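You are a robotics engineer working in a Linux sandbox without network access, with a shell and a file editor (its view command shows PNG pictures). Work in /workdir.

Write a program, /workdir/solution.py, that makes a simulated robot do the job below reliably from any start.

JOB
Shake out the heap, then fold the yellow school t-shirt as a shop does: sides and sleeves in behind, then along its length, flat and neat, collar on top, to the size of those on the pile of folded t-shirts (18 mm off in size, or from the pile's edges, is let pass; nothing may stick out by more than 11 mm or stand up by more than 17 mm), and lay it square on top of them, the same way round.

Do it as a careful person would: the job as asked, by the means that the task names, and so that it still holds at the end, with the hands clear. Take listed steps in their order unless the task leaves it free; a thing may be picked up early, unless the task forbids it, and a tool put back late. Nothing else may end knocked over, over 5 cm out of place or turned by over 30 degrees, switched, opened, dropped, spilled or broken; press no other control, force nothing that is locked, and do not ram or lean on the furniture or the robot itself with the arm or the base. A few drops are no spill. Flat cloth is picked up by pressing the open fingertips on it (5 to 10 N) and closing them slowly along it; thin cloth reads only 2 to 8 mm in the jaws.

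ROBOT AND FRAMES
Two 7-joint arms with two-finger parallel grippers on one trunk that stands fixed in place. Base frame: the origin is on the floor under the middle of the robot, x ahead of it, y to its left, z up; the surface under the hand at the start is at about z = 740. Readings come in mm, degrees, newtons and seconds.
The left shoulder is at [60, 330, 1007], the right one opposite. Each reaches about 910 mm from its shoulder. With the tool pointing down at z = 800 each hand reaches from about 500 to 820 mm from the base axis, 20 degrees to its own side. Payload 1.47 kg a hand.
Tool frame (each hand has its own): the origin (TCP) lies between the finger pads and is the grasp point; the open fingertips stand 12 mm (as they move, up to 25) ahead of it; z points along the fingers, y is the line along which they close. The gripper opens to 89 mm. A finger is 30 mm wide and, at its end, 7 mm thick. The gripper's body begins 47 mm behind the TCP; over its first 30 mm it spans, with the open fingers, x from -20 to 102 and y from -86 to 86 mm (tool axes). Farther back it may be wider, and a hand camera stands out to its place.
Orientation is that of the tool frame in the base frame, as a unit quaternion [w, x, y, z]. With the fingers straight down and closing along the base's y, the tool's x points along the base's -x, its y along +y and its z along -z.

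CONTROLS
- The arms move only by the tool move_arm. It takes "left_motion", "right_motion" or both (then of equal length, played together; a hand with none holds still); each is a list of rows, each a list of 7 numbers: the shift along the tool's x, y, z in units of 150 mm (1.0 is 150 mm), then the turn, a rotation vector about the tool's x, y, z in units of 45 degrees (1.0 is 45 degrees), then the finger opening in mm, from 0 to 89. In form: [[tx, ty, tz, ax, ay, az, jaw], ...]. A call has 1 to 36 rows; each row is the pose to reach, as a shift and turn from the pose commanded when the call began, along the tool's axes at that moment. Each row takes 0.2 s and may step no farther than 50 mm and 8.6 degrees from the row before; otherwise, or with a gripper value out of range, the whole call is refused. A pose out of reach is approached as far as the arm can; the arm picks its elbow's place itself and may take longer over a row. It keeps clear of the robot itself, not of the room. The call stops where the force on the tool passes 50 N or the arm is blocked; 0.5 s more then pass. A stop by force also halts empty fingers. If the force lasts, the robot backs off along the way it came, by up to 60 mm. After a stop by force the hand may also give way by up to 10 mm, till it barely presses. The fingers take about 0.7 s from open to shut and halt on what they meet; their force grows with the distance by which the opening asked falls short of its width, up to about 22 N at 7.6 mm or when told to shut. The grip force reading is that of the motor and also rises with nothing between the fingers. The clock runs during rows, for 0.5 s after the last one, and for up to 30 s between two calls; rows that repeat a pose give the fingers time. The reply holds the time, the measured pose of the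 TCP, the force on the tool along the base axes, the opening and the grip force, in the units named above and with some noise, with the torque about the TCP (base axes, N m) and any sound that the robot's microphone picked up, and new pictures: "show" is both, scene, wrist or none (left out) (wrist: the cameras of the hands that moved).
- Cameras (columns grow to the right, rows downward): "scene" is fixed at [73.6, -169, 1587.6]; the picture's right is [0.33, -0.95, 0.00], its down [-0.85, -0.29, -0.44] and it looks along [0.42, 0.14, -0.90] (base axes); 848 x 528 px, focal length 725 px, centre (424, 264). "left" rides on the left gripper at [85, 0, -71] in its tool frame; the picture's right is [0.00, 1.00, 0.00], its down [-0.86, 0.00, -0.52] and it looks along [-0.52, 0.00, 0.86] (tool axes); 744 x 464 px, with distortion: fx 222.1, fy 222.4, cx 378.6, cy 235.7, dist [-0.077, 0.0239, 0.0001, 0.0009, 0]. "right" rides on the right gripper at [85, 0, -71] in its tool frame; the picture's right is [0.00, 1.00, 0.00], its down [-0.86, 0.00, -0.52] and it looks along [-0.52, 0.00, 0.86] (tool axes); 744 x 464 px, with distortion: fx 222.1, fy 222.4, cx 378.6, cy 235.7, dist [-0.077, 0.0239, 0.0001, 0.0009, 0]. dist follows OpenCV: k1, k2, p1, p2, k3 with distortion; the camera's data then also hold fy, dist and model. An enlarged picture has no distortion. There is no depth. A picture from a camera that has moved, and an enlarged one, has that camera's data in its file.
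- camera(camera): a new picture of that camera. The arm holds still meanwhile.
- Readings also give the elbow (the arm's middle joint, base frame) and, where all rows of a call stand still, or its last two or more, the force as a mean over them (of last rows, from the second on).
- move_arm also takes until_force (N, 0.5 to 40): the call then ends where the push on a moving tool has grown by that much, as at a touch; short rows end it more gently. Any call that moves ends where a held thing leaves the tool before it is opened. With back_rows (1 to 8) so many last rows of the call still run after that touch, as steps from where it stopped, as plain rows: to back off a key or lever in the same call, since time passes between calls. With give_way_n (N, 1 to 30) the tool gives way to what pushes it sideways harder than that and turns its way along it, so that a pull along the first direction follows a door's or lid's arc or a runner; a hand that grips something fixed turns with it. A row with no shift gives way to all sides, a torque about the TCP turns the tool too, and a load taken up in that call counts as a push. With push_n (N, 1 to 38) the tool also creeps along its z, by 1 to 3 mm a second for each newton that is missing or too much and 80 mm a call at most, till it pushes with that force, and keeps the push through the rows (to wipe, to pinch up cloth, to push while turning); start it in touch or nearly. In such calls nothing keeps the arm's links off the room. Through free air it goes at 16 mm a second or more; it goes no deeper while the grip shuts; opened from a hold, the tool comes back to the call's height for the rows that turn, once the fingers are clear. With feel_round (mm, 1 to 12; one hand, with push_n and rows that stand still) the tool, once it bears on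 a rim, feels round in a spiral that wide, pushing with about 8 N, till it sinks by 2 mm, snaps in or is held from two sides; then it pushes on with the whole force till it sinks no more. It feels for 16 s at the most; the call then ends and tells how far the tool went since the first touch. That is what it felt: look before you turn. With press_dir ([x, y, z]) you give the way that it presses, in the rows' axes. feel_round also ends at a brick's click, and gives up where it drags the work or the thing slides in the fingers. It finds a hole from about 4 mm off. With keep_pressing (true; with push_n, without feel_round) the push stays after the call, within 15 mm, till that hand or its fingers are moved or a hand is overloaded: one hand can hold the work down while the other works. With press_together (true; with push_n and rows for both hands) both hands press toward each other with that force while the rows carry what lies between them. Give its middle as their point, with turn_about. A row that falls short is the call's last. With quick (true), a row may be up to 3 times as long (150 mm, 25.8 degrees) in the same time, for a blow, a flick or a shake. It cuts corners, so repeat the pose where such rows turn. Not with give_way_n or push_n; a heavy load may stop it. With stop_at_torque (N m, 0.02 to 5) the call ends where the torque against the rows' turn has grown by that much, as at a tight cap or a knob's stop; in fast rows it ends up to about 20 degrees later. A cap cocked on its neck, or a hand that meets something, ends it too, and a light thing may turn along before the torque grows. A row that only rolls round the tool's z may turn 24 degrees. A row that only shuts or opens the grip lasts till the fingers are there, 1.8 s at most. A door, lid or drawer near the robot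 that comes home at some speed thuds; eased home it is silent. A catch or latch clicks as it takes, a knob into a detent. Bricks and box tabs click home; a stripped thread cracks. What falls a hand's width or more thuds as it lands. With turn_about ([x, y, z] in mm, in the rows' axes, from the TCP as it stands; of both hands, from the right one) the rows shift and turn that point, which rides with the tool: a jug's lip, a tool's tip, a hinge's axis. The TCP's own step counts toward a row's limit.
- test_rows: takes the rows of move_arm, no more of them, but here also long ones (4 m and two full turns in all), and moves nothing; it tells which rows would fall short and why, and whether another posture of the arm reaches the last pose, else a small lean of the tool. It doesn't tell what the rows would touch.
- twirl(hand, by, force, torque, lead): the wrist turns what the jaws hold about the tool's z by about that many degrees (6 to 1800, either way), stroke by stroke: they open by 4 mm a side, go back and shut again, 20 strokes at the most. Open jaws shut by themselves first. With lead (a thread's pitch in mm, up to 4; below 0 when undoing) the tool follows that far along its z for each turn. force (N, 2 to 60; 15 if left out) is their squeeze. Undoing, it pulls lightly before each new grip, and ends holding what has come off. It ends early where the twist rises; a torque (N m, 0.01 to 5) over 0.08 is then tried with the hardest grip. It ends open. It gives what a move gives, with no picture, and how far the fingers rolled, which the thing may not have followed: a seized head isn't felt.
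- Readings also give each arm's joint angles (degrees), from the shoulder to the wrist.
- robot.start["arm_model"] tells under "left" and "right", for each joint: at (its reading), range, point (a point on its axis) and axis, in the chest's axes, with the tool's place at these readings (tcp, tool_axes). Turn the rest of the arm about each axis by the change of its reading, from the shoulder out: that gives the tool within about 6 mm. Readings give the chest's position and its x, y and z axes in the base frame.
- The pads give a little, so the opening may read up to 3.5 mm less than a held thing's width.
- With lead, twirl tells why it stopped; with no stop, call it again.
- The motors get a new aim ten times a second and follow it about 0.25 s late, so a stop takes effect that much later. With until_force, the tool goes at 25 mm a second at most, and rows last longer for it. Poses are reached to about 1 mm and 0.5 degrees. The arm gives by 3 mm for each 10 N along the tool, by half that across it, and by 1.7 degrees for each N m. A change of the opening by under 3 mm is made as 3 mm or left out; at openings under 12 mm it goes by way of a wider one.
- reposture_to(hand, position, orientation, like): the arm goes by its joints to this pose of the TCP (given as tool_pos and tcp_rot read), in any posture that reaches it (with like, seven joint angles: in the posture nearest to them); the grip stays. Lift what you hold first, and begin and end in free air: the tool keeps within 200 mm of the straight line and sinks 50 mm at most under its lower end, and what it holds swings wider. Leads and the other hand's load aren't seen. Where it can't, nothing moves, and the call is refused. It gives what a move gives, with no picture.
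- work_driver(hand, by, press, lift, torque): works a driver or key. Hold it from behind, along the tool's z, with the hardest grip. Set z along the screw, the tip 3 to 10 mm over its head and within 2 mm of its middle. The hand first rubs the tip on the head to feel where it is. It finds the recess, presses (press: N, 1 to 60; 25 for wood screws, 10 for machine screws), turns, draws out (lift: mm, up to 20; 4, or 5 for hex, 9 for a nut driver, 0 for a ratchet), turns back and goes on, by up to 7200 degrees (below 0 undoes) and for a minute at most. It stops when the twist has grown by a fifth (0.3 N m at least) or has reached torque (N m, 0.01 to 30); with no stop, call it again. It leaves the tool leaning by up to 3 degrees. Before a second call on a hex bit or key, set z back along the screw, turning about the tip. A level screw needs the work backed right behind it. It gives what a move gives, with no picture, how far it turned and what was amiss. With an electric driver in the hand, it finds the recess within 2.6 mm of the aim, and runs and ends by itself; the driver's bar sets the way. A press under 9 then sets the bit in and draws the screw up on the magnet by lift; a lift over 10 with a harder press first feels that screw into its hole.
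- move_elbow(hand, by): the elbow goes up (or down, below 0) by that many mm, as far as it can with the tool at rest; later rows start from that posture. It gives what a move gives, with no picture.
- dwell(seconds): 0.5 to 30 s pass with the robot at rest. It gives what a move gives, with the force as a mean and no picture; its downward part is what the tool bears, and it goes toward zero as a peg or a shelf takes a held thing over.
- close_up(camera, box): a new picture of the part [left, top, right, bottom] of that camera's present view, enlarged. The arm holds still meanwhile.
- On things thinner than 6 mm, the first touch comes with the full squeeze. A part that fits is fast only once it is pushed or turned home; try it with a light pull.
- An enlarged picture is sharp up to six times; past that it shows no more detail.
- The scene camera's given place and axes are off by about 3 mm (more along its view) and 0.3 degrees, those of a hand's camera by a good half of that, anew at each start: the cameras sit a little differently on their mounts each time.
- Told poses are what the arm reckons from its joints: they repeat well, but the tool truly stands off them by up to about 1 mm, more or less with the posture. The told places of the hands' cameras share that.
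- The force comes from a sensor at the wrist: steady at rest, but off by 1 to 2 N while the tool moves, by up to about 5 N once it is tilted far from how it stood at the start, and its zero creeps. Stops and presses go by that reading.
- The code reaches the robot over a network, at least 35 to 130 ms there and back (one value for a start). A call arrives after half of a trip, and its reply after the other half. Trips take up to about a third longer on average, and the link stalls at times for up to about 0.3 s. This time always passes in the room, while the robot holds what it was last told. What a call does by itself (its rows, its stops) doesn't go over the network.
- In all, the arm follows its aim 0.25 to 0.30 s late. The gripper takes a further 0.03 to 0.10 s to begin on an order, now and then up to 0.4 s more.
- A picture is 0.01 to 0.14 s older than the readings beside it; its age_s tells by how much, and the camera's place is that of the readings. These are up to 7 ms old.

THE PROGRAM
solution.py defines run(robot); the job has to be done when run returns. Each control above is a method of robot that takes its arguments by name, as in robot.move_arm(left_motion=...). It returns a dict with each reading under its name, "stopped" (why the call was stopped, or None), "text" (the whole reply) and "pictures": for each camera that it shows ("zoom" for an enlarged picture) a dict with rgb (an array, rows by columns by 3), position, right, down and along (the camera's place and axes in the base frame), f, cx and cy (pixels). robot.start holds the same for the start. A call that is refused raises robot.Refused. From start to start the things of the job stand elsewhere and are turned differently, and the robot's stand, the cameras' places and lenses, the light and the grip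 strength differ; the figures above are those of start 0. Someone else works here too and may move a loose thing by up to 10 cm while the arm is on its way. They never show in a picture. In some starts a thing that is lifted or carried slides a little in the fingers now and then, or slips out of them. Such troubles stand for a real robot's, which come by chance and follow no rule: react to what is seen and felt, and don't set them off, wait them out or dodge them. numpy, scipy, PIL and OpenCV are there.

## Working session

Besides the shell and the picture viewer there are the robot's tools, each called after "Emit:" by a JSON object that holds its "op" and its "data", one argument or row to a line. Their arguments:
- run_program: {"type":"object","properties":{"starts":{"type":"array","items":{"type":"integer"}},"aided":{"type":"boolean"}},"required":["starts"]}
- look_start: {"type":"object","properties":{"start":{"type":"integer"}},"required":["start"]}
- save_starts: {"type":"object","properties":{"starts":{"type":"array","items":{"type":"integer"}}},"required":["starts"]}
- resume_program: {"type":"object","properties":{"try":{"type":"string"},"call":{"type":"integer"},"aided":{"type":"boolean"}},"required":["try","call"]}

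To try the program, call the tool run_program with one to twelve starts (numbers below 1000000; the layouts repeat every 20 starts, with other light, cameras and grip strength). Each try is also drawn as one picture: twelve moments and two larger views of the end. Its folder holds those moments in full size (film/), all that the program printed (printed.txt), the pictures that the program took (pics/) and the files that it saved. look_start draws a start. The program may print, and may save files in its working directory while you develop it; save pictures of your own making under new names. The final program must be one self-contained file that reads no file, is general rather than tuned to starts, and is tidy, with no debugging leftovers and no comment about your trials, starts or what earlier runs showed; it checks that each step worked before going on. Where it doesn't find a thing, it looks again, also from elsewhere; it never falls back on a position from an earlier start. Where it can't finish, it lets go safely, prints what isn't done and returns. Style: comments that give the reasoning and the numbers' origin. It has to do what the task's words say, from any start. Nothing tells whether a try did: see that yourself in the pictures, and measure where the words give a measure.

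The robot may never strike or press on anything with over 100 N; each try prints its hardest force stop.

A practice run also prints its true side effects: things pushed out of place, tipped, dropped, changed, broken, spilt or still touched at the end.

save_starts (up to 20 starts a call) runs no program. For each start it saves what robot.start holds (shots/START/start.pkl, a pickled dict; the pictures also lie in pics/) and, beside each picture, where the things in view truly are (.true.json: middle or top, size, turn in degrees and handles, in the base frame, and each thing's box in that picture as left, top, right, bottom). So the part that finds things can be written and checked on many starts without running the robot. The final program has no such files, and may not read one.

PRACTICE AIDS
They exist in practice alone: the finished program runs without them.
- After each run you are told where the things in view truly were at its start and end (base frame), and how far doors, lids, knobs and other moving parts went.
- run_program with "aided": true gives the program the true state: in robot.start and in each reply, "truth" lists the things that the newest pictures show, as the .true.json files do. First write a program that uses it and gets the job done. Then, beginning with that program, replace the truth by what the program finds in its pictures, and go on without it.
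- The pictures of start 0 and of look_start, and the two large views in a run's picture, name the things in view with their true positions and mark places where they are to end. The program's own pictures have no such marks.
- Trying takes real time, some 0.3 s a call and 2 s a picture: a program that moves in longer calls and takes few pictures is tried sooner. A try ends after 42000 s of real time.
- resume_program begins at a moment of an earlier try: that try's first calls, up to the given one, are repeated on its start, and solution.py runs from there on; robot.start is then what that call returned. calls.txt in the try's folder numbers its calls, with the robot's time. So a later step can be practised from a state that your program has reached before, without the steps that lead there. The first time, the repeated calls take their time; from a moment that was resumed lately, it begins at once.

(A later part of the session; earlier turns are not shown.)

View /workdir/view/a.png

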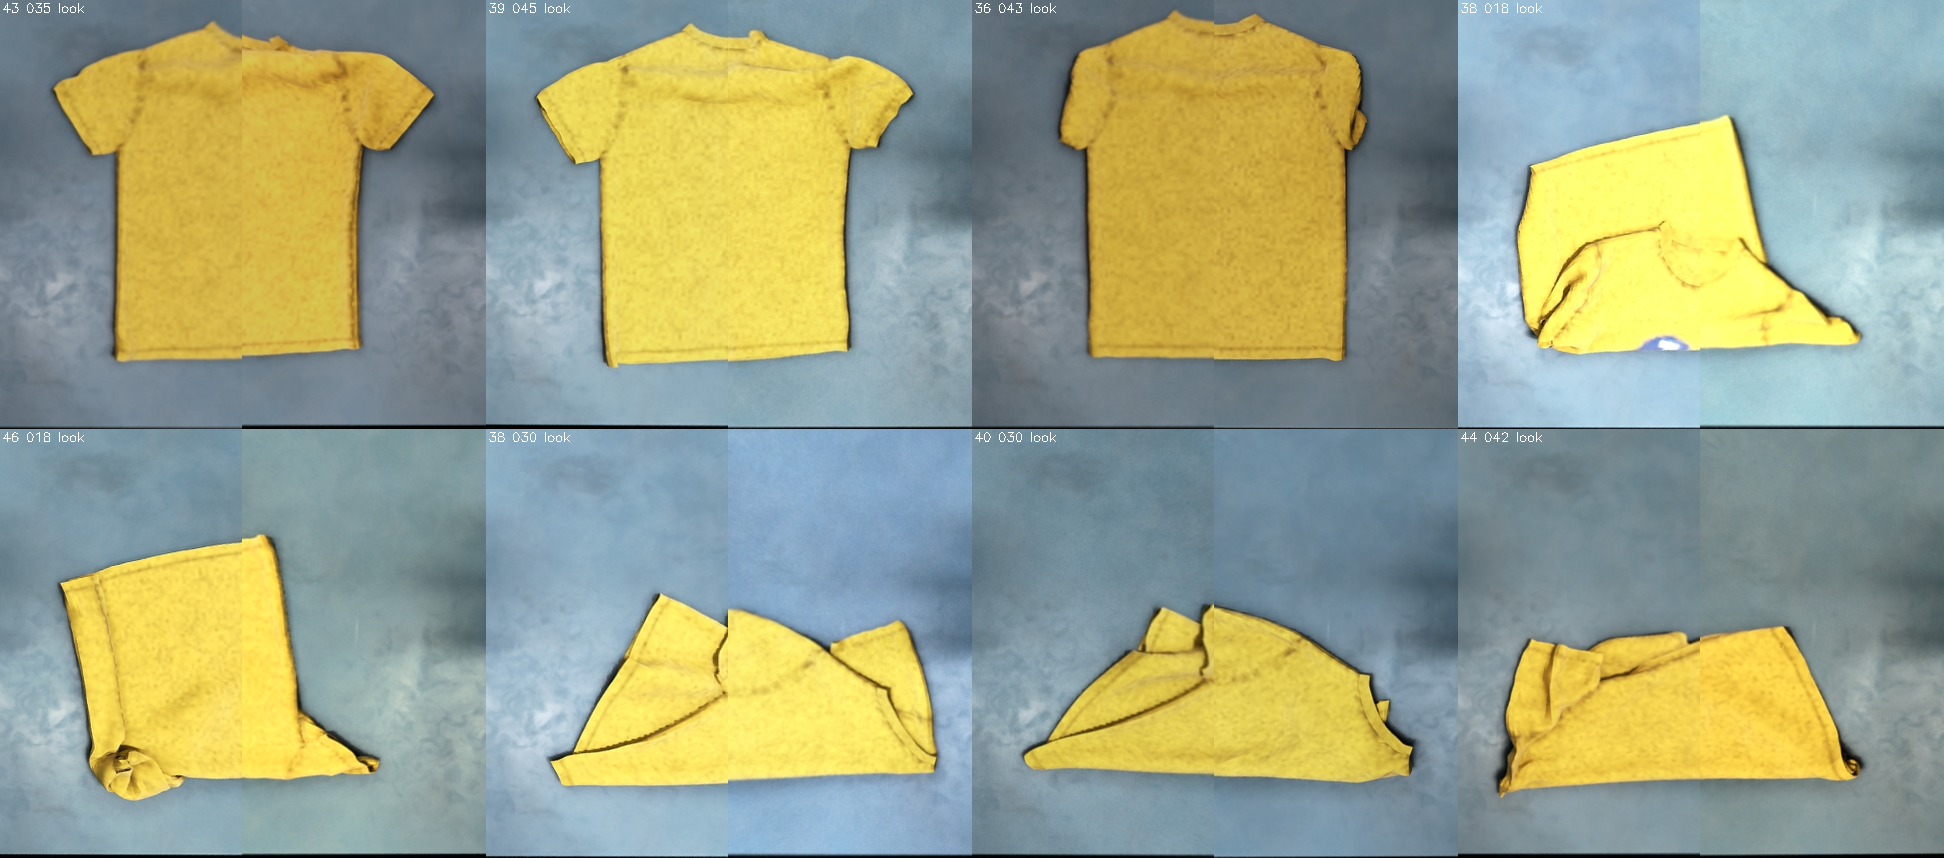

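View /workdir/view/b.png

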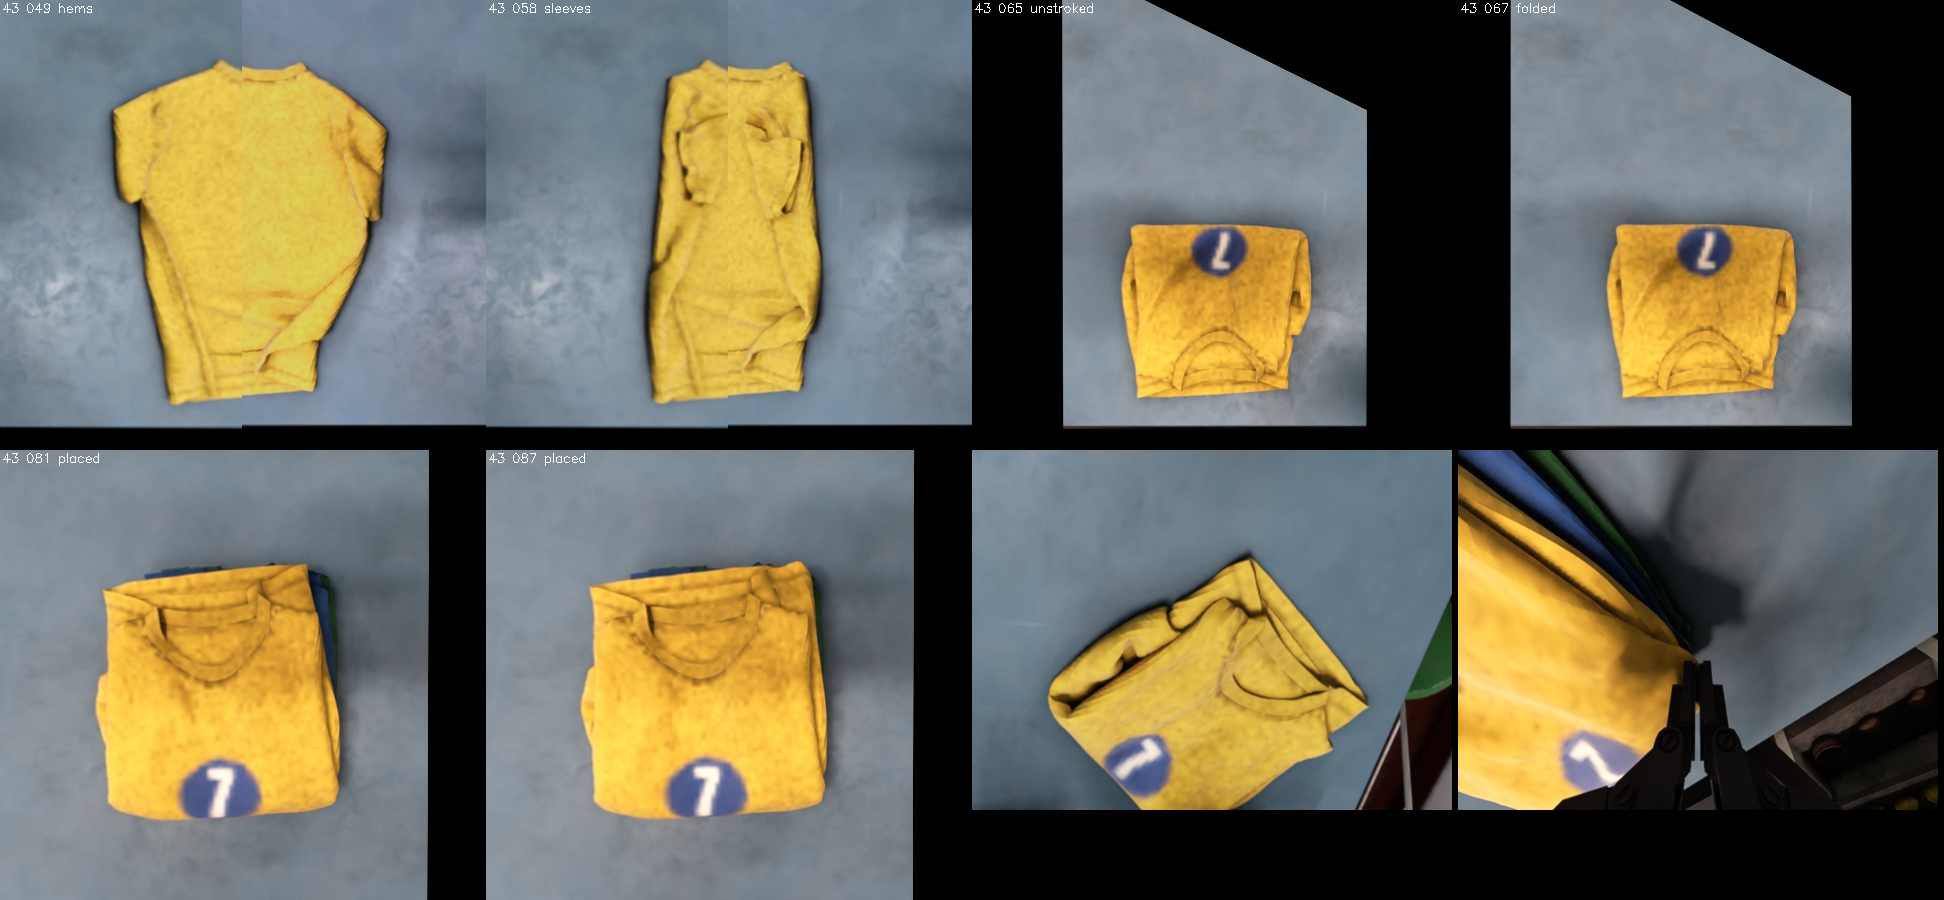

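```bash
cd /workdir; wc -l dev/p*.py; cat dev/p1_arms.py
```

```text
  319 dev/p1_arms.py
  286 dev/p2_sight.py
  542 dev/p3_moves.py
   69 dev/p4_job.py
 1216 total
"""Shake out a heaped t-shirt, fold it as a shop does and lay it on the pile.

1. Open it: hang it from a corner, take the opposite corner too and lay it
   down; then take it by the shoulders, and last by the hem, till it lies flat
   on its face.
2. Fold the sides and sleeves onto its back, then the collar end over the hem.
3. Tow the bundle onto the pile by a corner. Hung from one hand it would
   pleat, and only the right arm reaches the pile.

Every step is checked in the hand cameras and done again if it went wrong.
Lengths are in mm, angles in degrees and places in the base frame.
"""
import itertools

import cv2
import numpy as np
from scipy.spatial import cKDTree
from scipy.spatial.transform import Rotation
#D<
import json, os, time, traceback
_log = open('log.txt', 'a') if os.path.exists('printed.txt') else None
START = int(os.getcwd().split('start')[-1].split('_')[0]) if 'start' in os.getcwd() else int(os.environ.get('ST', 0))
def log(*a):
    s = ' '.join(str(np.round(x, 1).tolist()) if isinstance(x, (np.ndarray, float, np.floating)) else str(x) for x in a)
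    if _log: _log.write(s + '\n'); _log.flush()
    else: print(s)
TAG = ['']
def tag(t): TAG[0] = t
def keep(arms, hand, reply):
    p = reply['pictures']['zoom']; name = f'z_{arms.n:03d}_{TAG[0]}_{hand}'
    if _log:
        cv2.imwrite(name + '.png', p['rgb'][..., ::-1]); json.dump({k: np.asarray(x).tolist() for k, x in p.items() if k != 'rgb'}, open(name + '.json', 'w'))
    for t in reply.get('truth') or []:
        if 'yellow' in t['name'] and arms.noted != arms.clock:
            log('SNAP', TAG[0], 'n', arms.n, 'own', t['own_corners'], 'neck', t['neck'], 'open', t['lies_open'], 'top', t['top_z'], 'mid', t['centre']); arms.noted = arms.clock
        if 'blue' in t['name'] and (t['centre'], t['yaw']) != arms.blue:
            arms.blue = t['centre'], t['yaw']; log('BLUE', t['centre'], t['yaw'] + 90)
def peek(arms, hand, t, box=(250, 130, 510, 330)):
    tag(t); arms.zoom(hand, box)
#D>

HANDS = ("left", "right")
SIDE = {"left": 1, "right": -1}
SHOULDER = {hand: np.array([60., 330. * SIDE[hand], 1007.]) for hand in HANDS}
TABLE = 740.
TABLE_LOW, TABLE_HIGH = np.array([200., -780.]), np.array([900., 420.])
# The shirt is worked on along this line: within reach of both hands, and with
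# its 540 mm span clear of the pile and of the table's left edge.
WORK_Y = 70.
# With these yaws the hand cameras stand outward, so that they cannot meet.
OUTWARD = {hand: 270. * SIDE[hand] for hand in HANDS}
FINGERS_DOWN = np.diag([-1., 1., -1.])
QUICK = 140.  # mm a row; quick rows may be 150 long, plain ones 50


class Setback(Exception):
    """A step did not work out."""


# ------------------------------------------------------------------ geometry

def norm(v):
    return np.linalg.norm(v, axis=-1)


def unit(v):
    return np.asarray(v, float) / max(norm(v), 1e-9)


def heading(v):
    return float(np.degrees(np.arctan2(v[1], v[0])))


def way(angle):
    return np.array([np.cos(np.radians(angle)), np.sin(np.radians(angle))])


def left_of(v):
    return np.array([-v[1], v[0]])


def wrap(angle):
    return (angle + 180) % 360 - 180


class Frame:
    """A place and a heading on the table."""

    def __init__(self, origin, angle):
        self.origin, self.angle = np.array(origin, float), float(angle)

    @property
    def axis(self):
        return way(self.angle)

    def turned(self, v):
        return np.asarray(v, float) @ np.array([self.axis, left_of(self.axis)])

    def place(self, p):
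        return self.turned(p) + self.origin

    def local(self, p):
        return (p - self.origin) @ np.array([self.axis, left_of(self.axis)]).T


# ------------------------------------------------------------------ the arms
# A pose is [x, y, z, yaw, lean toward x, lean toward y, jaw opening]. The yaw
# is not wrapped, so it also tells how far the wrist is wound up.

def orientation(yaw, lean):
    tilt = Rotation.from_rotvec([lean[1], -lean[0], 0], degrees=True)
    turn = Rotation.from_euler("z", yaw, degrees=True)
    return (tilt * turn).as_matrix() @ FINGERS_DOWN


def tip_length(jaw):
    """How far the fingertips stand ahead of the TCP: they swing on 55 mm
    links, from 12 mm wide open to 25 mm nearly shut."""
    return np.sqrt(55. ** 2 - (jaw / 2 - 8.9) ** 2) - 29.7


def wrist_from_shoulder(hand, tcp, tool_z):
    """By the arm model the wrist is 247 mm behind the TCP and 76 mm aside."""
    v = tcp - 247 * tool_z - SHOULDER[hand]
    return v - 76 * unit(v - (v @ tool_z) * tool_z)


def lean_to_reach(hand, tcp, lean=(0, 0), limit=628):
    """The least outward lean that brings the wrist into reach (649 at most)."""
    out = unit((tcp - SHOULDER[hand])[:2])
    for extra in range(0, 91, 2):
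        total = np.add(lean, extra * out)
        if norm(wrist_from_shoulder(hand, tcp, orientation(0, total)[:, 2])) <= limit:
            break
    return total


def pose(hand, xy, z, yaw, jaw, lean=(0, 0)):
    tcp = np.array([*xy, z], float)
    return np.array([*tcp, yaw, *lean_to_reach(hand, tcp, lean), jaw])


def tips_at(hand, xy, height, yaw, jaw):
    """The pose that has the fingertips' middle at xy, so high over the table."""
    tips, lean = np.array([*xy, TABLE + height]), np.zeros(2)
    for _ in range(3):
        tcp = tips - orientation(yaw, lean)[:, 2] * tip_length(jaw)
        lean = lean_to_reach(hand, tcp, limit=638)
    # A leaning finger, 30 mm wide, touches down with a corner first.
    tcp[2] += 15 * np.sin(np.radians(abs(lean @ way(yaw))))
    return np.array([*tcp, yaw, *lean, jaw])


def view_pose(hand, x=480., y=None):
    """From here the hand's camera sees the work area, and the hand is aside."""
    y = WORK_Y + 270 * SIDE[hand] if y is None else y
    return pose(hand, (x, y), 1120, OUTWARD[hand], 89, (0, -12 * SIDE[hand]))


def winding(hand, xy, yaw):
    """The last joint's angle, near enough; its range is 175 to either side."""
    return SIDE[hand] * (yaw - heading(xy - SHOULDER[hand][:2])) - 180


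def hull(hand, q):
    """Balls (centres, radii) that cover fingers, gripper, camera and arm."""
    turn, jaw = orientation(q[3], q[4:6]), q[6] / 2
    tool = np.array([[0, jaw, -3, 22], [0, -jaw, -3, 22], [0, jaw + 18, -60, 30],
                     [0, -jaw - 18, -60, 30], [0, 0, -100, 55], [0, 0, -160, 48],
                     [0, 0, -230, 55], [88, 0, -75, 30], [55, 0, -115, 24]], float)
    wrist = wrist_from_shoulder(hand, q[:3], turn[:, 2])
    span, along = np.clip(norm(wrist), 100, 648), unit(wrist)
    # Upper arm 298, forearm 351, elbow up.
    foot = (298 ** 2 - 351 ** 2 + span ** 2) / (2 * span)
    up = unit(np.array([0, 0, 1.]) - along[2] * along)
    elbow = foot * along + np.sqrt(max(298 ** 2 - foot ** 2, 0)) * up
    arm = SHOULDER[hand] + np.vstack([np.linspace(wrist, elbow, 6),
                                      np.linspace(elbow, [0, 0, 0], 5)[1:],
                                      [[0, 0, -90], [0, 0, -180]]])
    return (np.vstack([q[:3] + tool[:, :3] @ turn.T, arm]),
            np.r_[tool[:, 3], np.full(len(arm), 66.)])


def clearance(left, right):
    (a, a_radii), (b, b_radii) = hull("left", left), hull("right", right)
    return (norm(a[:, None] - b) - a_radii[:, None] - b_radii).min()


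def leg(poses=None, step=48., rows=1):
    """A straight move of the given hands, at so many mm a row at most."""
    return poses or {}, step, rows


class Arms:
    """Turns legs between absolute poses into the robot's relative rows."""

    def __init__(self, robot):
        self.robot, self.reply = robot, robot.start
        self.aim = {hand: view_pose(hand) for hand in HANDS}
        self.exact = False  # whether self.aim is just what the robot aims at
        self.n = 0; self.noted = self.blue = None  #D

    @property
    def clock(self):
        return self.reply["clock"]

    def position(self, hand):
        return np.array(self.reply[hand + "_tool_pos"], float)

    def rotation(self, hand):
        w, x, y, z = self.reply[hand + "_tcp_rot"]
        return Rotation.from_quat([x, y, z, w]).as_matrix()

    def holds(self, hand):
        """Shut jaws read 2 mm or more on cloth, and about 0 on nothing."""
        return self.aim[hand][6] < 1 and self.reply[hand + "_opening"] > 1.2

    def check_hold(self, hands):
        if not all(self.holds(hand) for hand in hands):
            raise Setback("the cloth is not in the fingers")

    def at(self, hand, xy=None, z=None, yaw=None, jaw=None):
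        """The hand's present pose, but for what is given."""
        q = self.aim[hand]
        return pose(hand, q[:2] if xy is None else xy, q[2] if z is None else z,
                    q[3] if yaw is None else yaw, q[6] if jaw is None else jaw)

    def reposture(self):
        """Go to the aims by the joints, elbows up. That keeps the shoulders off
        their limits and makes the aims exact again after a stopped call."""
        for hand, q in self.aim.items():
            x, y, z, w = Rotation.from_matrix(orientation(q[3], q[4:6])).as_quat()
            swing = -SIDE[hand] * heading(q[:2] - SHOULDER[hand][:2])
            self.reply = self.robot.reposture_to(
                hand=hand, position=q[:3].tolist(), orientation=np.r_[w, x, y, z].tolist(),
                like=[swing, 10, 0, 90, 0, 80, float(winding(hand, q[:2], q[3]))])
            self.n += 1; log(f'  #{self.n} reposture t', self.clock)  #D
        self.exact = True

    def aim_at_readings(self, hand):
        turn, q = self.rotation(hand), self.aim[hand]
        lean = unit(turn[:2, 2]) * np.degrees(np.arccos(np.clip(-turn[2, 2], -1, 1)))
        yaw = heading((FINGERS_DOWN @ orientation(0, lean).T @ turn @ FINGERS_DOWN)[:, 0])
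        # The last joint's reading tells which of the equal yaws it is.
        near = (SIDE[hand] * (180 + self.reply[hand + "_joint angles"][6])
                + heading(self.position(hand) - SHOULDER[hand]))
        self.aim[hand] = np.array([*self.position(hand), near + wrap(yaw - near), *lean, q[6]])
        self.exact = False

    def rows(self, legs):
        """The poses of both hands, row by row."""
        rows = [np.array([self.aim[hand] for hand in HANDS])]
        for poses, step, least in legs:
            begin = rows[-1]
            end = np.array([poses.get(hand, q) for hand, q in zip(HANDS, begin)])
            turn = 8. if step < 50 else 22.  # of the 8.6 or 25.8 allowed
            count = max(least, norm((end - begin)[:, :3]).max() / step,
                        norm((end - begin)[:, 3:6]).max() / turn)
            rows += list(np.linspace(begin, end, int(np.ceil(count - 1e-6)) + 1)[1:])
        return np.array(rows[1:])

    def gap(self, legs):
        return min(clearance(*row) for row in self.rows(legs))

    def go(self, *legs, until_force=None):
        gap = self.gap(legs)
        if gap < min(5, clearance(*self.aim.values()) - 1):
            raise Setback("the arms would meet")
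        rows = self.rows(legs)
        hands = [hand for hand in HANDS if any(hand in poses for poses, _, _ in legs)]
        for first in range(0, len(rows), 36):
            paths = {hand: rows[first:first + 36, HANDS.index(hand)] for hand in hands}
            t0, c0 = time.time(), self.clock  #D
            self.play(paths, until_force)
            self.n += 1; log(f"  #{self.n} rows {len(rows)} t {self.clock} dt {self.clock - c0:.1f} real {time.time() - t0:.0f} gap {gap:.0f}", self.reply['stopped'] or '', *[l for l in self.reply['text'].split('\n') if any(w in l for w in ('reach', 'sound', 'slip', 'short', 'left the'))])  #D
            for h in hands: log('     ', h, self.aim[h], 'off', self.position(h) - self.aim[h][:3], 'open', self.reply[h + '_opening'], 'F', np.array(self.reply[h + '_contact_force']))  #D
            # The arm gives by 3 mm for 10 N, so 12 mm off is no ordinary press.
            astray = any(norm(self.position(h) - self.aim[h][:3]) > 12 for h in hands)
            if astray or self.reply["stopped"] or "out of reach" in self.reply["text"]:
                for hand in hands:
                    self.aim_at_readings(hand)
                if not until_force and (astray or self.reply["stopped"]):
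                    raise Setback("a move was cut short")
                if self.reply["stopped"]:
                    return

    def play(self, paths, until_force):
        call = {"until_force": until_force} if until_force else {}
        for hand, path in paths.items():
            path = np.vstack([self.aim[hand], path])
            turns = np.array([orientation(q[3], q[4:6]) for q in path])
            shift = (path[:, :3] - path[0, :3]) @ turns[0]
            turn = Rotation.from_matrix(turns[0].T @ turns)
            if (norm(np.diff(shift, axis=0)).max() > 49.5
                    or np.degrees((turn[:-1].inv() * turn[1:]).magnitude()).max() > 8.5):
                call["quick"] = True
            call[hand + "_motion"] = np.c_[shift / 150, turn.as_rotvec(degrees=True) / 45,
                                           path[:, 6].clip(0, 89)][1:].tolist()
        try:
            self.reply = self.robot.move_arm(**call)
        except self.robot.Refused as refusal:
            raise Setback(f"a move was refused: {refusal}") from refusal
        self.aim.update({hand: path[-1].copy() for hand, path in paths.items()})

    def zoom(self, hand, box):
        reply = self.robot.close_up(camera=hand, box=[int(edge) for edge in box])
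        self.n += 1; keep(self, hand, reply)  #D
        return reply["pictures"]["zoom"]

    def zoom_on(self, hand, xy, z, radius):
        """A picture of a disc; the camera's nominal data do for framing it."""
        turn = self.rotation(hand)
        camera = dict(position=self.position(hand) + turn @ [85, 0, -71], right=turn[:, 1],
                      down=turn @ [-.856, 0, -.517], along=turn @ [-.517, 0, .856],
                      f=222., cx=378., cy=236.)
        u, v = project(camera, [[*(xy + radius * way(a)), z] for a in range(0, 360, 30)])
        # Below row 268 the fingers come into view.
        return self.zoom(hand, [u.min().clip(0, 680), v.min().clip(0, 200),
                                u.max().clip(60, 744), v.max().clip(60, 268)])
```

```bash
cd /workdir; cat dev/p2_sight.py
```

```text
# -------------------------------------------------------------------- seeing
# Pictures are laid onto a level map of the table with cells of 2 mm.

CELL = 2.
MAP_CORNER = np.array([960., 520.])
MAP = MAP_CORNER - CELL * np.moveaxis(np.indices((430, 660)), 0, -1)
ON_TABLE = np.all((MAP > TABLE_LOW - 20) & (MAP < TABLE_HIGH + 20), axis=-1)


def project(picture, points):
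    """Pixels of points in an enlarged picture, which has no distortion."""
    rays = np.asarray(points, float) - picture["position"]
    depth = np.maximum(rays @ picture["along"], 1e-3)
    return (picture["cx"] + picture["f"] * (rays @ picture["right"]) / depth,
            picture["cy"] + picture["f"] * (rays @ picture["down"]) / depth)


def sample(picture, image, z, places=MAP):
    """The image's values at places on the level z; 0 where they are not seen."""
    u, v = project(picture, np.dstack([places, np.full(places.shape[:2], z)]))
    return cv2.remap(image.astype("f4"), u.clip(-9, 9999).astype("f4"),
                     v.clip(-9, 9999).astype("f4"), cv2.INTER_LINEAR)


def seen(picture, z, places=MAP):
    return sample(picture, np.ones(picture["rgb"].shape[:2]), z, places) > .99


def yellowness(picture, z):
    """Over 0.3 on the shirt, in light or shade; under 0 on its blue badge."""
    r, g, b = np.moveaxis(picture["rgb"].astype("f4"), -1, 0)
    return sample(picture, (np.minimum(r, g) - b) / (np.maximum(r, g) + 12), z)


def tint(picture, z):
    """Colour without brightness. A colour cast only adds a constant to it."""
    logs = np.log(cv2.GaussianBlur(picture["rgb"].astype("f4"), (0, 0), .8) + 8)
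    return sample(picture, logs[..., [2, 0]] - logs[..., [1]], z)


def opened(mask, size):
    return cv2.morphologyEx(mask.astype("u1"), cv2.MORPH_OPEN, np.ones((size, size))) > 0


def area(mask):
    return mask.sum() * CELL ** 2


def filled(polygon):
    cells = np.round((MAP_CORNER - polygon)[:, ::-1] / CELL * 16).astype("i4")
    return cv2.fillPoly(np.zeros(MAP.shape[:2], "u1"), [cells], 1, shift=4) > 0


def resample(polygon, step):
    loop = np.vstack([polygon, polygon[:1]])
    run = np.r_[0, np.cumsum(norm(np.diff(loop, axis=0)))]
    return np.stack([np.interp(np.arange(0, run[-1], step), run, c) for c in loop.T], 1)


def normals(loop, reach):
    """Outward normals of a closed line."""
    chord = np.roll(loop, -reach, 0) - np.roll(loop, reach, 0)
    out = chord[:, ::-1] * [1, -1] / (norm(chord)[:, None] + 1e-9)
    return out * np.sign(np.sum(out * (loop - loop.mean(0))))


class Blob:
    """The biggest patch of a mask: its cells, its rim and the rim's normals."""

    def __init__(self, mask):
        if area(opened(mask, 5)) < 5000:  # a fifth of what a heap covers
            raise Setback("nothing of that colour is in sight")
        loops, _ = cv2.findContours(mask.astype("u1"), cv2.RETR_EXTERNAL, cv2.CHAIN_APPROX_NONE)
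        rim = resample(MAP_CORNER - CELL * max(loops, key=cv2.contourArea)[:, 0, ::-1], 3.)
        self.normals = normals(rim, 3)
        self.rim = rim + self.normals * CELL / 2
        self.mask = filled(self.rim)
        self.cells = MAP[self.mask]
        self.centre = self.cells.mean(0)
        # Rim points match by place and direction: a right angle counts as 35 mm.
        self.tree = cKDTree(np.hstack([self.rim, 25 * self.normals]))

    def match(self, points, directions):
        return self.tree.query(np.hstack([points, 25 * directions]))

    def rim_near(self, point, direction):
        return self.rim[self.match(point, direction)[1]]

    def tip(self, scores):
        """The cell with the best score, and the way from it into the cloth."""
        tip = self.cells[np.argmax(scores)]
        return tip, unit(self.cells[norm(self.cells - tip) < 45].mean(0) - tip)


class Shirt(Blob):
    """The yellow cloth. Raised parts are smeared away from each camera, so only
    that counts on which all cameras that see the place agree."""

    def __init__(self, pictures, z=TABLE + 3):
        self.pictures = pictures
        views = [(yellowness(p, z), seen(p, z)) for p in pictures]
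        self.colour = np.min([np.where(known, y, 9) for y, known in views], axis=0)
        super().__init__((self.colour > .3) & (self.colour < 9) & ON_TABLE)

    def face_up(self, fit):
        """The front shows a badge 165 mm below the collar, and a deep neckline."""
        badge = self.mask & (self.colour < 0) & (norm(fit.local(MAP) - [165, 0]) < 55)
        neck = max(neckline(p, fit, TABLE + 5) for p in self.pictures)
        log('FACE badge', area(badge), 'neck', round(neck, 3))  #D
        return area(badge) > 400 or neck > .02


def neckline(picture, collar, z):
    """Contrast of the front neckband's seam, a dark arc 54 to 86 mm below the
    collar's tips: about 0.03 to 0.045 where it shows and 0.01 on plain cloth."""
    places = collar.place(np.moveaxis(np.indices((90, 151)), 0, -1) + [20, -75])
    if not seen(picture, z, places).all():
        return 0.
    logs = np.log(sample(picture, picture["rgb"].sum(2), z, places) + 20)
    dark = (cv2.GaussianBlur(logs, (0, 0), 5) - cv2.GaussianBlur(logs, (0, 0), 1.5)).clip(-.05, .05)
    across, best = np.arange(-44, 45), 0.
    for depth, sag, aside in itertools.product(range(54, 88, 2), (22, 28, 34), range(-14, 15, 2)):
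        down = np.round(depth - 20 - sag * (across / 44) ** 2).astype(int)
        arc = dark[down, across + aside + 75]
        best = max(best, min(arc[:45].mean(), arc[44:].mean()))
    return float(best)


# Half the outline of the flat shirt, as measured in the hand cameras:
# (down from the collar's tips, out from the middle line).
HALF = np.array([(12, 0), (9, 35), (0, 59), (11, 70), (47, 150), (122, 269), (218, 211),
                 (208, 179), (466, 176), (468, 0)], float)
LENGTH, HALF_WIDTH = 467., 177.
OUTLINE = np.vstack([HALF, HALF[-2:0:-1] * [1, -1]])
EDGE = resample(OUTLINE, 6.)
EDGE_NORMALS = normals(EDGE, 1)
DOWN = EDGE[:, 0]
PARTS = {"top": DOWN < 85, "hem": DOWN > 340, "body": (DOWN < 36) | ((DOWN > 240) & (DOWN < 450))}


class Fit(Frame):
    """One part of the outline drawn onto the cloth's rim, by least squares from
    a first guess. The origin is at the collar, the axis points to the hem."""

    def __init__(self, shirt, guess, part):
        super().__init__(guess.origin, guess.angle)
        own = PARTS[part]
        for reach in (36, 31, 24, 18, 15, 13, 13):
            points = self.place(EDGE[own])
            miss, index = shirt.match(points, self.turned(EDGE_NORMALS[own]))
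            points, index = points[miss < reach], index[miss < reach]
            if len(points) < 10:
                break
            pivot, out = points.mean(0), shirt.normals[index]
            lever = np.sum((points - pivot) * out[:, ::-1] * [1, -1], axis=1)
            terms = np.c_[out, lever / 150]
            gaps = np.sum((shirt.rim[index] - points) * out, axis=1)
            x, y, turn = np.linalg.solve(terms.T @ terms + .5 * np.eye(3), terms.T @ gaps)
            step = Frame(pivot + [x, y], np.degrees(turn / 150))
            self.origin, self.angle = step.place(self.origin - pivot), self.angle + step.angle
        miss = shirt.match(self.place(EDGE), self.turned(EDGE_NORMALS))[0]
        close = np.exp(-(miss / 13) ** 2)
        self.outside = area(shirt.mask & ~filled(self.place(OUTLINE)))
        # The part counts most; the rest of the rim and stray cloth break ties.
        self.score = 1000 * close[own].mean() + 1.8 * close.sum() - self.outside / 50
        # The share of the part that is in sight, on the worse of its two sides.
        self.shown = min(np.mean(miss[own & (k * EDGE[:, 1] >= 0)] < 14) for k in (1, -1))


def guesses(shirt, own, count):
    """Pairs of outline and rim points that face the same way vote for a place."""
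    rim, out, found = shirt.rim[::3], shirt.normals[::3], []
    for angle in range(0, 360, 4):
        frame = Frame((0, 0), angle)
        i, j = np.nonzero(frame.turned(EDGE_NORMALS[own][::2]) @ out.T > .97)
        bins = (rim[j] - frame.turned(EDGE[own][::2])[i] + 1200) // 8
        votes = np.zeros((350, 350), "f4")
        np.add.at(votes, tuple(bins.astype(int).clip(0, 349).T), 1)
        votes = cv2.GaussianBlur(votes, (5, 5), .9)
        for _ in range(3):
            peak = np.unravel_index(np.argmax(votes), votes.shape)
            found.append((votes[peak], Frame(np.array(peak) * 8 - 1196, angle)))
            cv2.circle(votes, (int(peak[1]), int(peak[0])), 3, 0, -1)
    return [frame for _, frame in sorted(found, key=lambda f: -f[0])[:count]]


def fit_parts(shirt):
    whole = guesses(shirt, DOWN >= 0, 20)
    return {part: max((Fit(shirt, guess, part) for guess in whole + guesses(shirt, own, 20)),
                      key=lambda fit: fit.score)
            for part, own in PARTS.items()}


class Box(Frame):
    """The rectangle of a blob's main edges, about its middle and turned nearly
    as guessed. bulge is how far the rim stands out beyond them at most."""

    def __init__(self, blob, guess):
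        def spread(angle):
            cells = Frame((0, 0), angle).local(blob.cells[::3])
            return np.prod(np.ptp(np.percentile(cells, [1.5, 98.5], axis=0), axis=0))

        super().__init__(blob.centre, min(guess + np.arange(-24, 25), key=spread))
        for _ in range(4):
            rim, out = self.local(blob.rim), self.local(blob.normals + self.origin)
            edges = [[rim[sign * out[:, k] > .8] for k in (0, 1)] for sign in (-1, 1)]
            if min(len(edge) for pair in edges for edge in pair) < 8:
                raise Setback("the cloth is no rectangle")
            low, high = (np.array([np.median(pair[k][:, k]) for k in (0, 1)]) for pair in edges)
            # The two sides are the straightest edges, so they give the angle.
            sides = [pair[1][abs(pair[1][:, 1] - at[1]) < 14] for pair, at in zip(edges, (low, high))]
            along, across = np.vstack([side - side.mean(0) for side in sides if len(side)]).T
            self.origin = self.place((low + high) / 2)
            self.angle += np.degrees(along @ across / max(along @ along, 1))
        self.size = high - low
        self.bulge = max((low - rim.min(0)).max(), (rim.max(0) - high).max())
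        log('BOX', self.origin, wrap(self.angle), 'size', self.size, 'out lo', low - rim.min(0), 'out hi', rim.max(0) - high)  #D

    def corner(self, signs):
        return self.place(self.size / 2 * signs)


class Pile(Box):
    """The folded shirts: what on the table is neither of its colour nor yellow.
    The axis points to the collar."""

    HEIGHT = 41.  # two shirts of 21 mm
    LEVEL = TABLE + 32  # the top shirt's rounded edge shows at half its height

    def __init__(self, picture):
        zone, tints = self.free_table(picture)
        odd = Blob(opened(zone & (norm(tints) > .25), 9))
        self.colour = np.median(tints[odd.mask], axis=0)
        blob = Blob(self.showing(picture))
        self.whole = seen(picture, self.LEVEL, (blob.rim + 10 * blob.normals)[None]).all()
        box = Box(blob, cv2.minAreaRect(blob.cells.astype("f4"))[2])
        if not 170 < box.size.min() <= box.size.max() < 290:
            raise Setback("that is not the pile")
        angle = box.angle + 90 * (box.size[1] > box.size[0])
        # The collar's tips stand 5 mm beyond the main edge of their end.
        ends = [Frame(box.origin + (box.size.max() / 2 + 5) * way(a), a + 180)
                for a in (angle, angle + 180)]
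        collar = max(ends, key=lambda end: neckline(picture, end, self.LEVEL + 7))
        log('PILE neck', [round(neckline(picture, end, self.LEVEL + 7), 3) for end in ends])  #D
        super().__init__(blob, wrap(collar.angle + 180))

    def free_table(self, picture):
        """Where the table's right part is seen and not the shirt, and the tints
        there less the table's own."""
        zone = seen(picture, self.LEVEL) & (MAP[..., 1] < WORK_Y - 200)
        zone &= np.all((MAP > TABLE_LOW + 30) & (MAP < TABLE_HIGH - 40), axis=-1)
        yellow = opened(yellowness(picture, self.LEVEL) > .3, 3)
        if area(opened(yellow, 5)) >= 5000:
            zone &= ~Blob(yellow).mask
        if not zone.any():
            raise Setback("the table is not in sight")
        tints = tint(picture, self.LEVEL)
        return zone, tints - np.median(tints[zone], axis=0)

    def showing(self, picture):
        zone, tints = self.free_table(picture)
        return opened(zone & (tints @ self.colour > .5 * self.colour @ self.colour), 2)

    def covers(self, xy, margin=0.):
        return np.all(abs(self.local(xy)) < self.size / 2 + margin, axis=-1)

    def follow(self, picture):
        """The pile may be shifted at any time. Move its rectangle as little as
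        will cover what still shows of it beside the shirt."""
        grid = CELL * (np.moveaxis(np.indices((241, 241)), 0, -1) - 120)
        showing, best = self.showing(picture).astype("f4"), None
        for turn in range(-24, 25):
            frame = Frame(self.origin, self.angle + turn)
            row, column = np.moveaxis((MAP_CORNER - frame.place(grid)) / CELL, -1, 0).astype("f4")
            covered = cv2.boxFilter(cv2.remap(showing, column, row, cv2.INTER_LINEAR), -1,
                                    tuple(int(s / CELL) // 2 * 2 + 3 for s in self.size[::-1]),
                                    normalize=False, borderType=cv2.BORDER_CONSTANT)
            # A move has to cover a new strip 60 mm long to be believed.
            gain = covered * CELL ** 2 - 60 * (norm(grid) + 2 * abs(turn))
            peak = np.unravel_index(np.argmax(gain), gain.shape)
            if best is None or gain[peak] > best[0]:
                best = gain[peak], frame.place(grid[peak]), frame.angle
        log('FOLLOW', self.local(best[1]), best[2] - self.angle, 'showing', area(showing))  #D
        self.origin, self.angle = best[1:]
```

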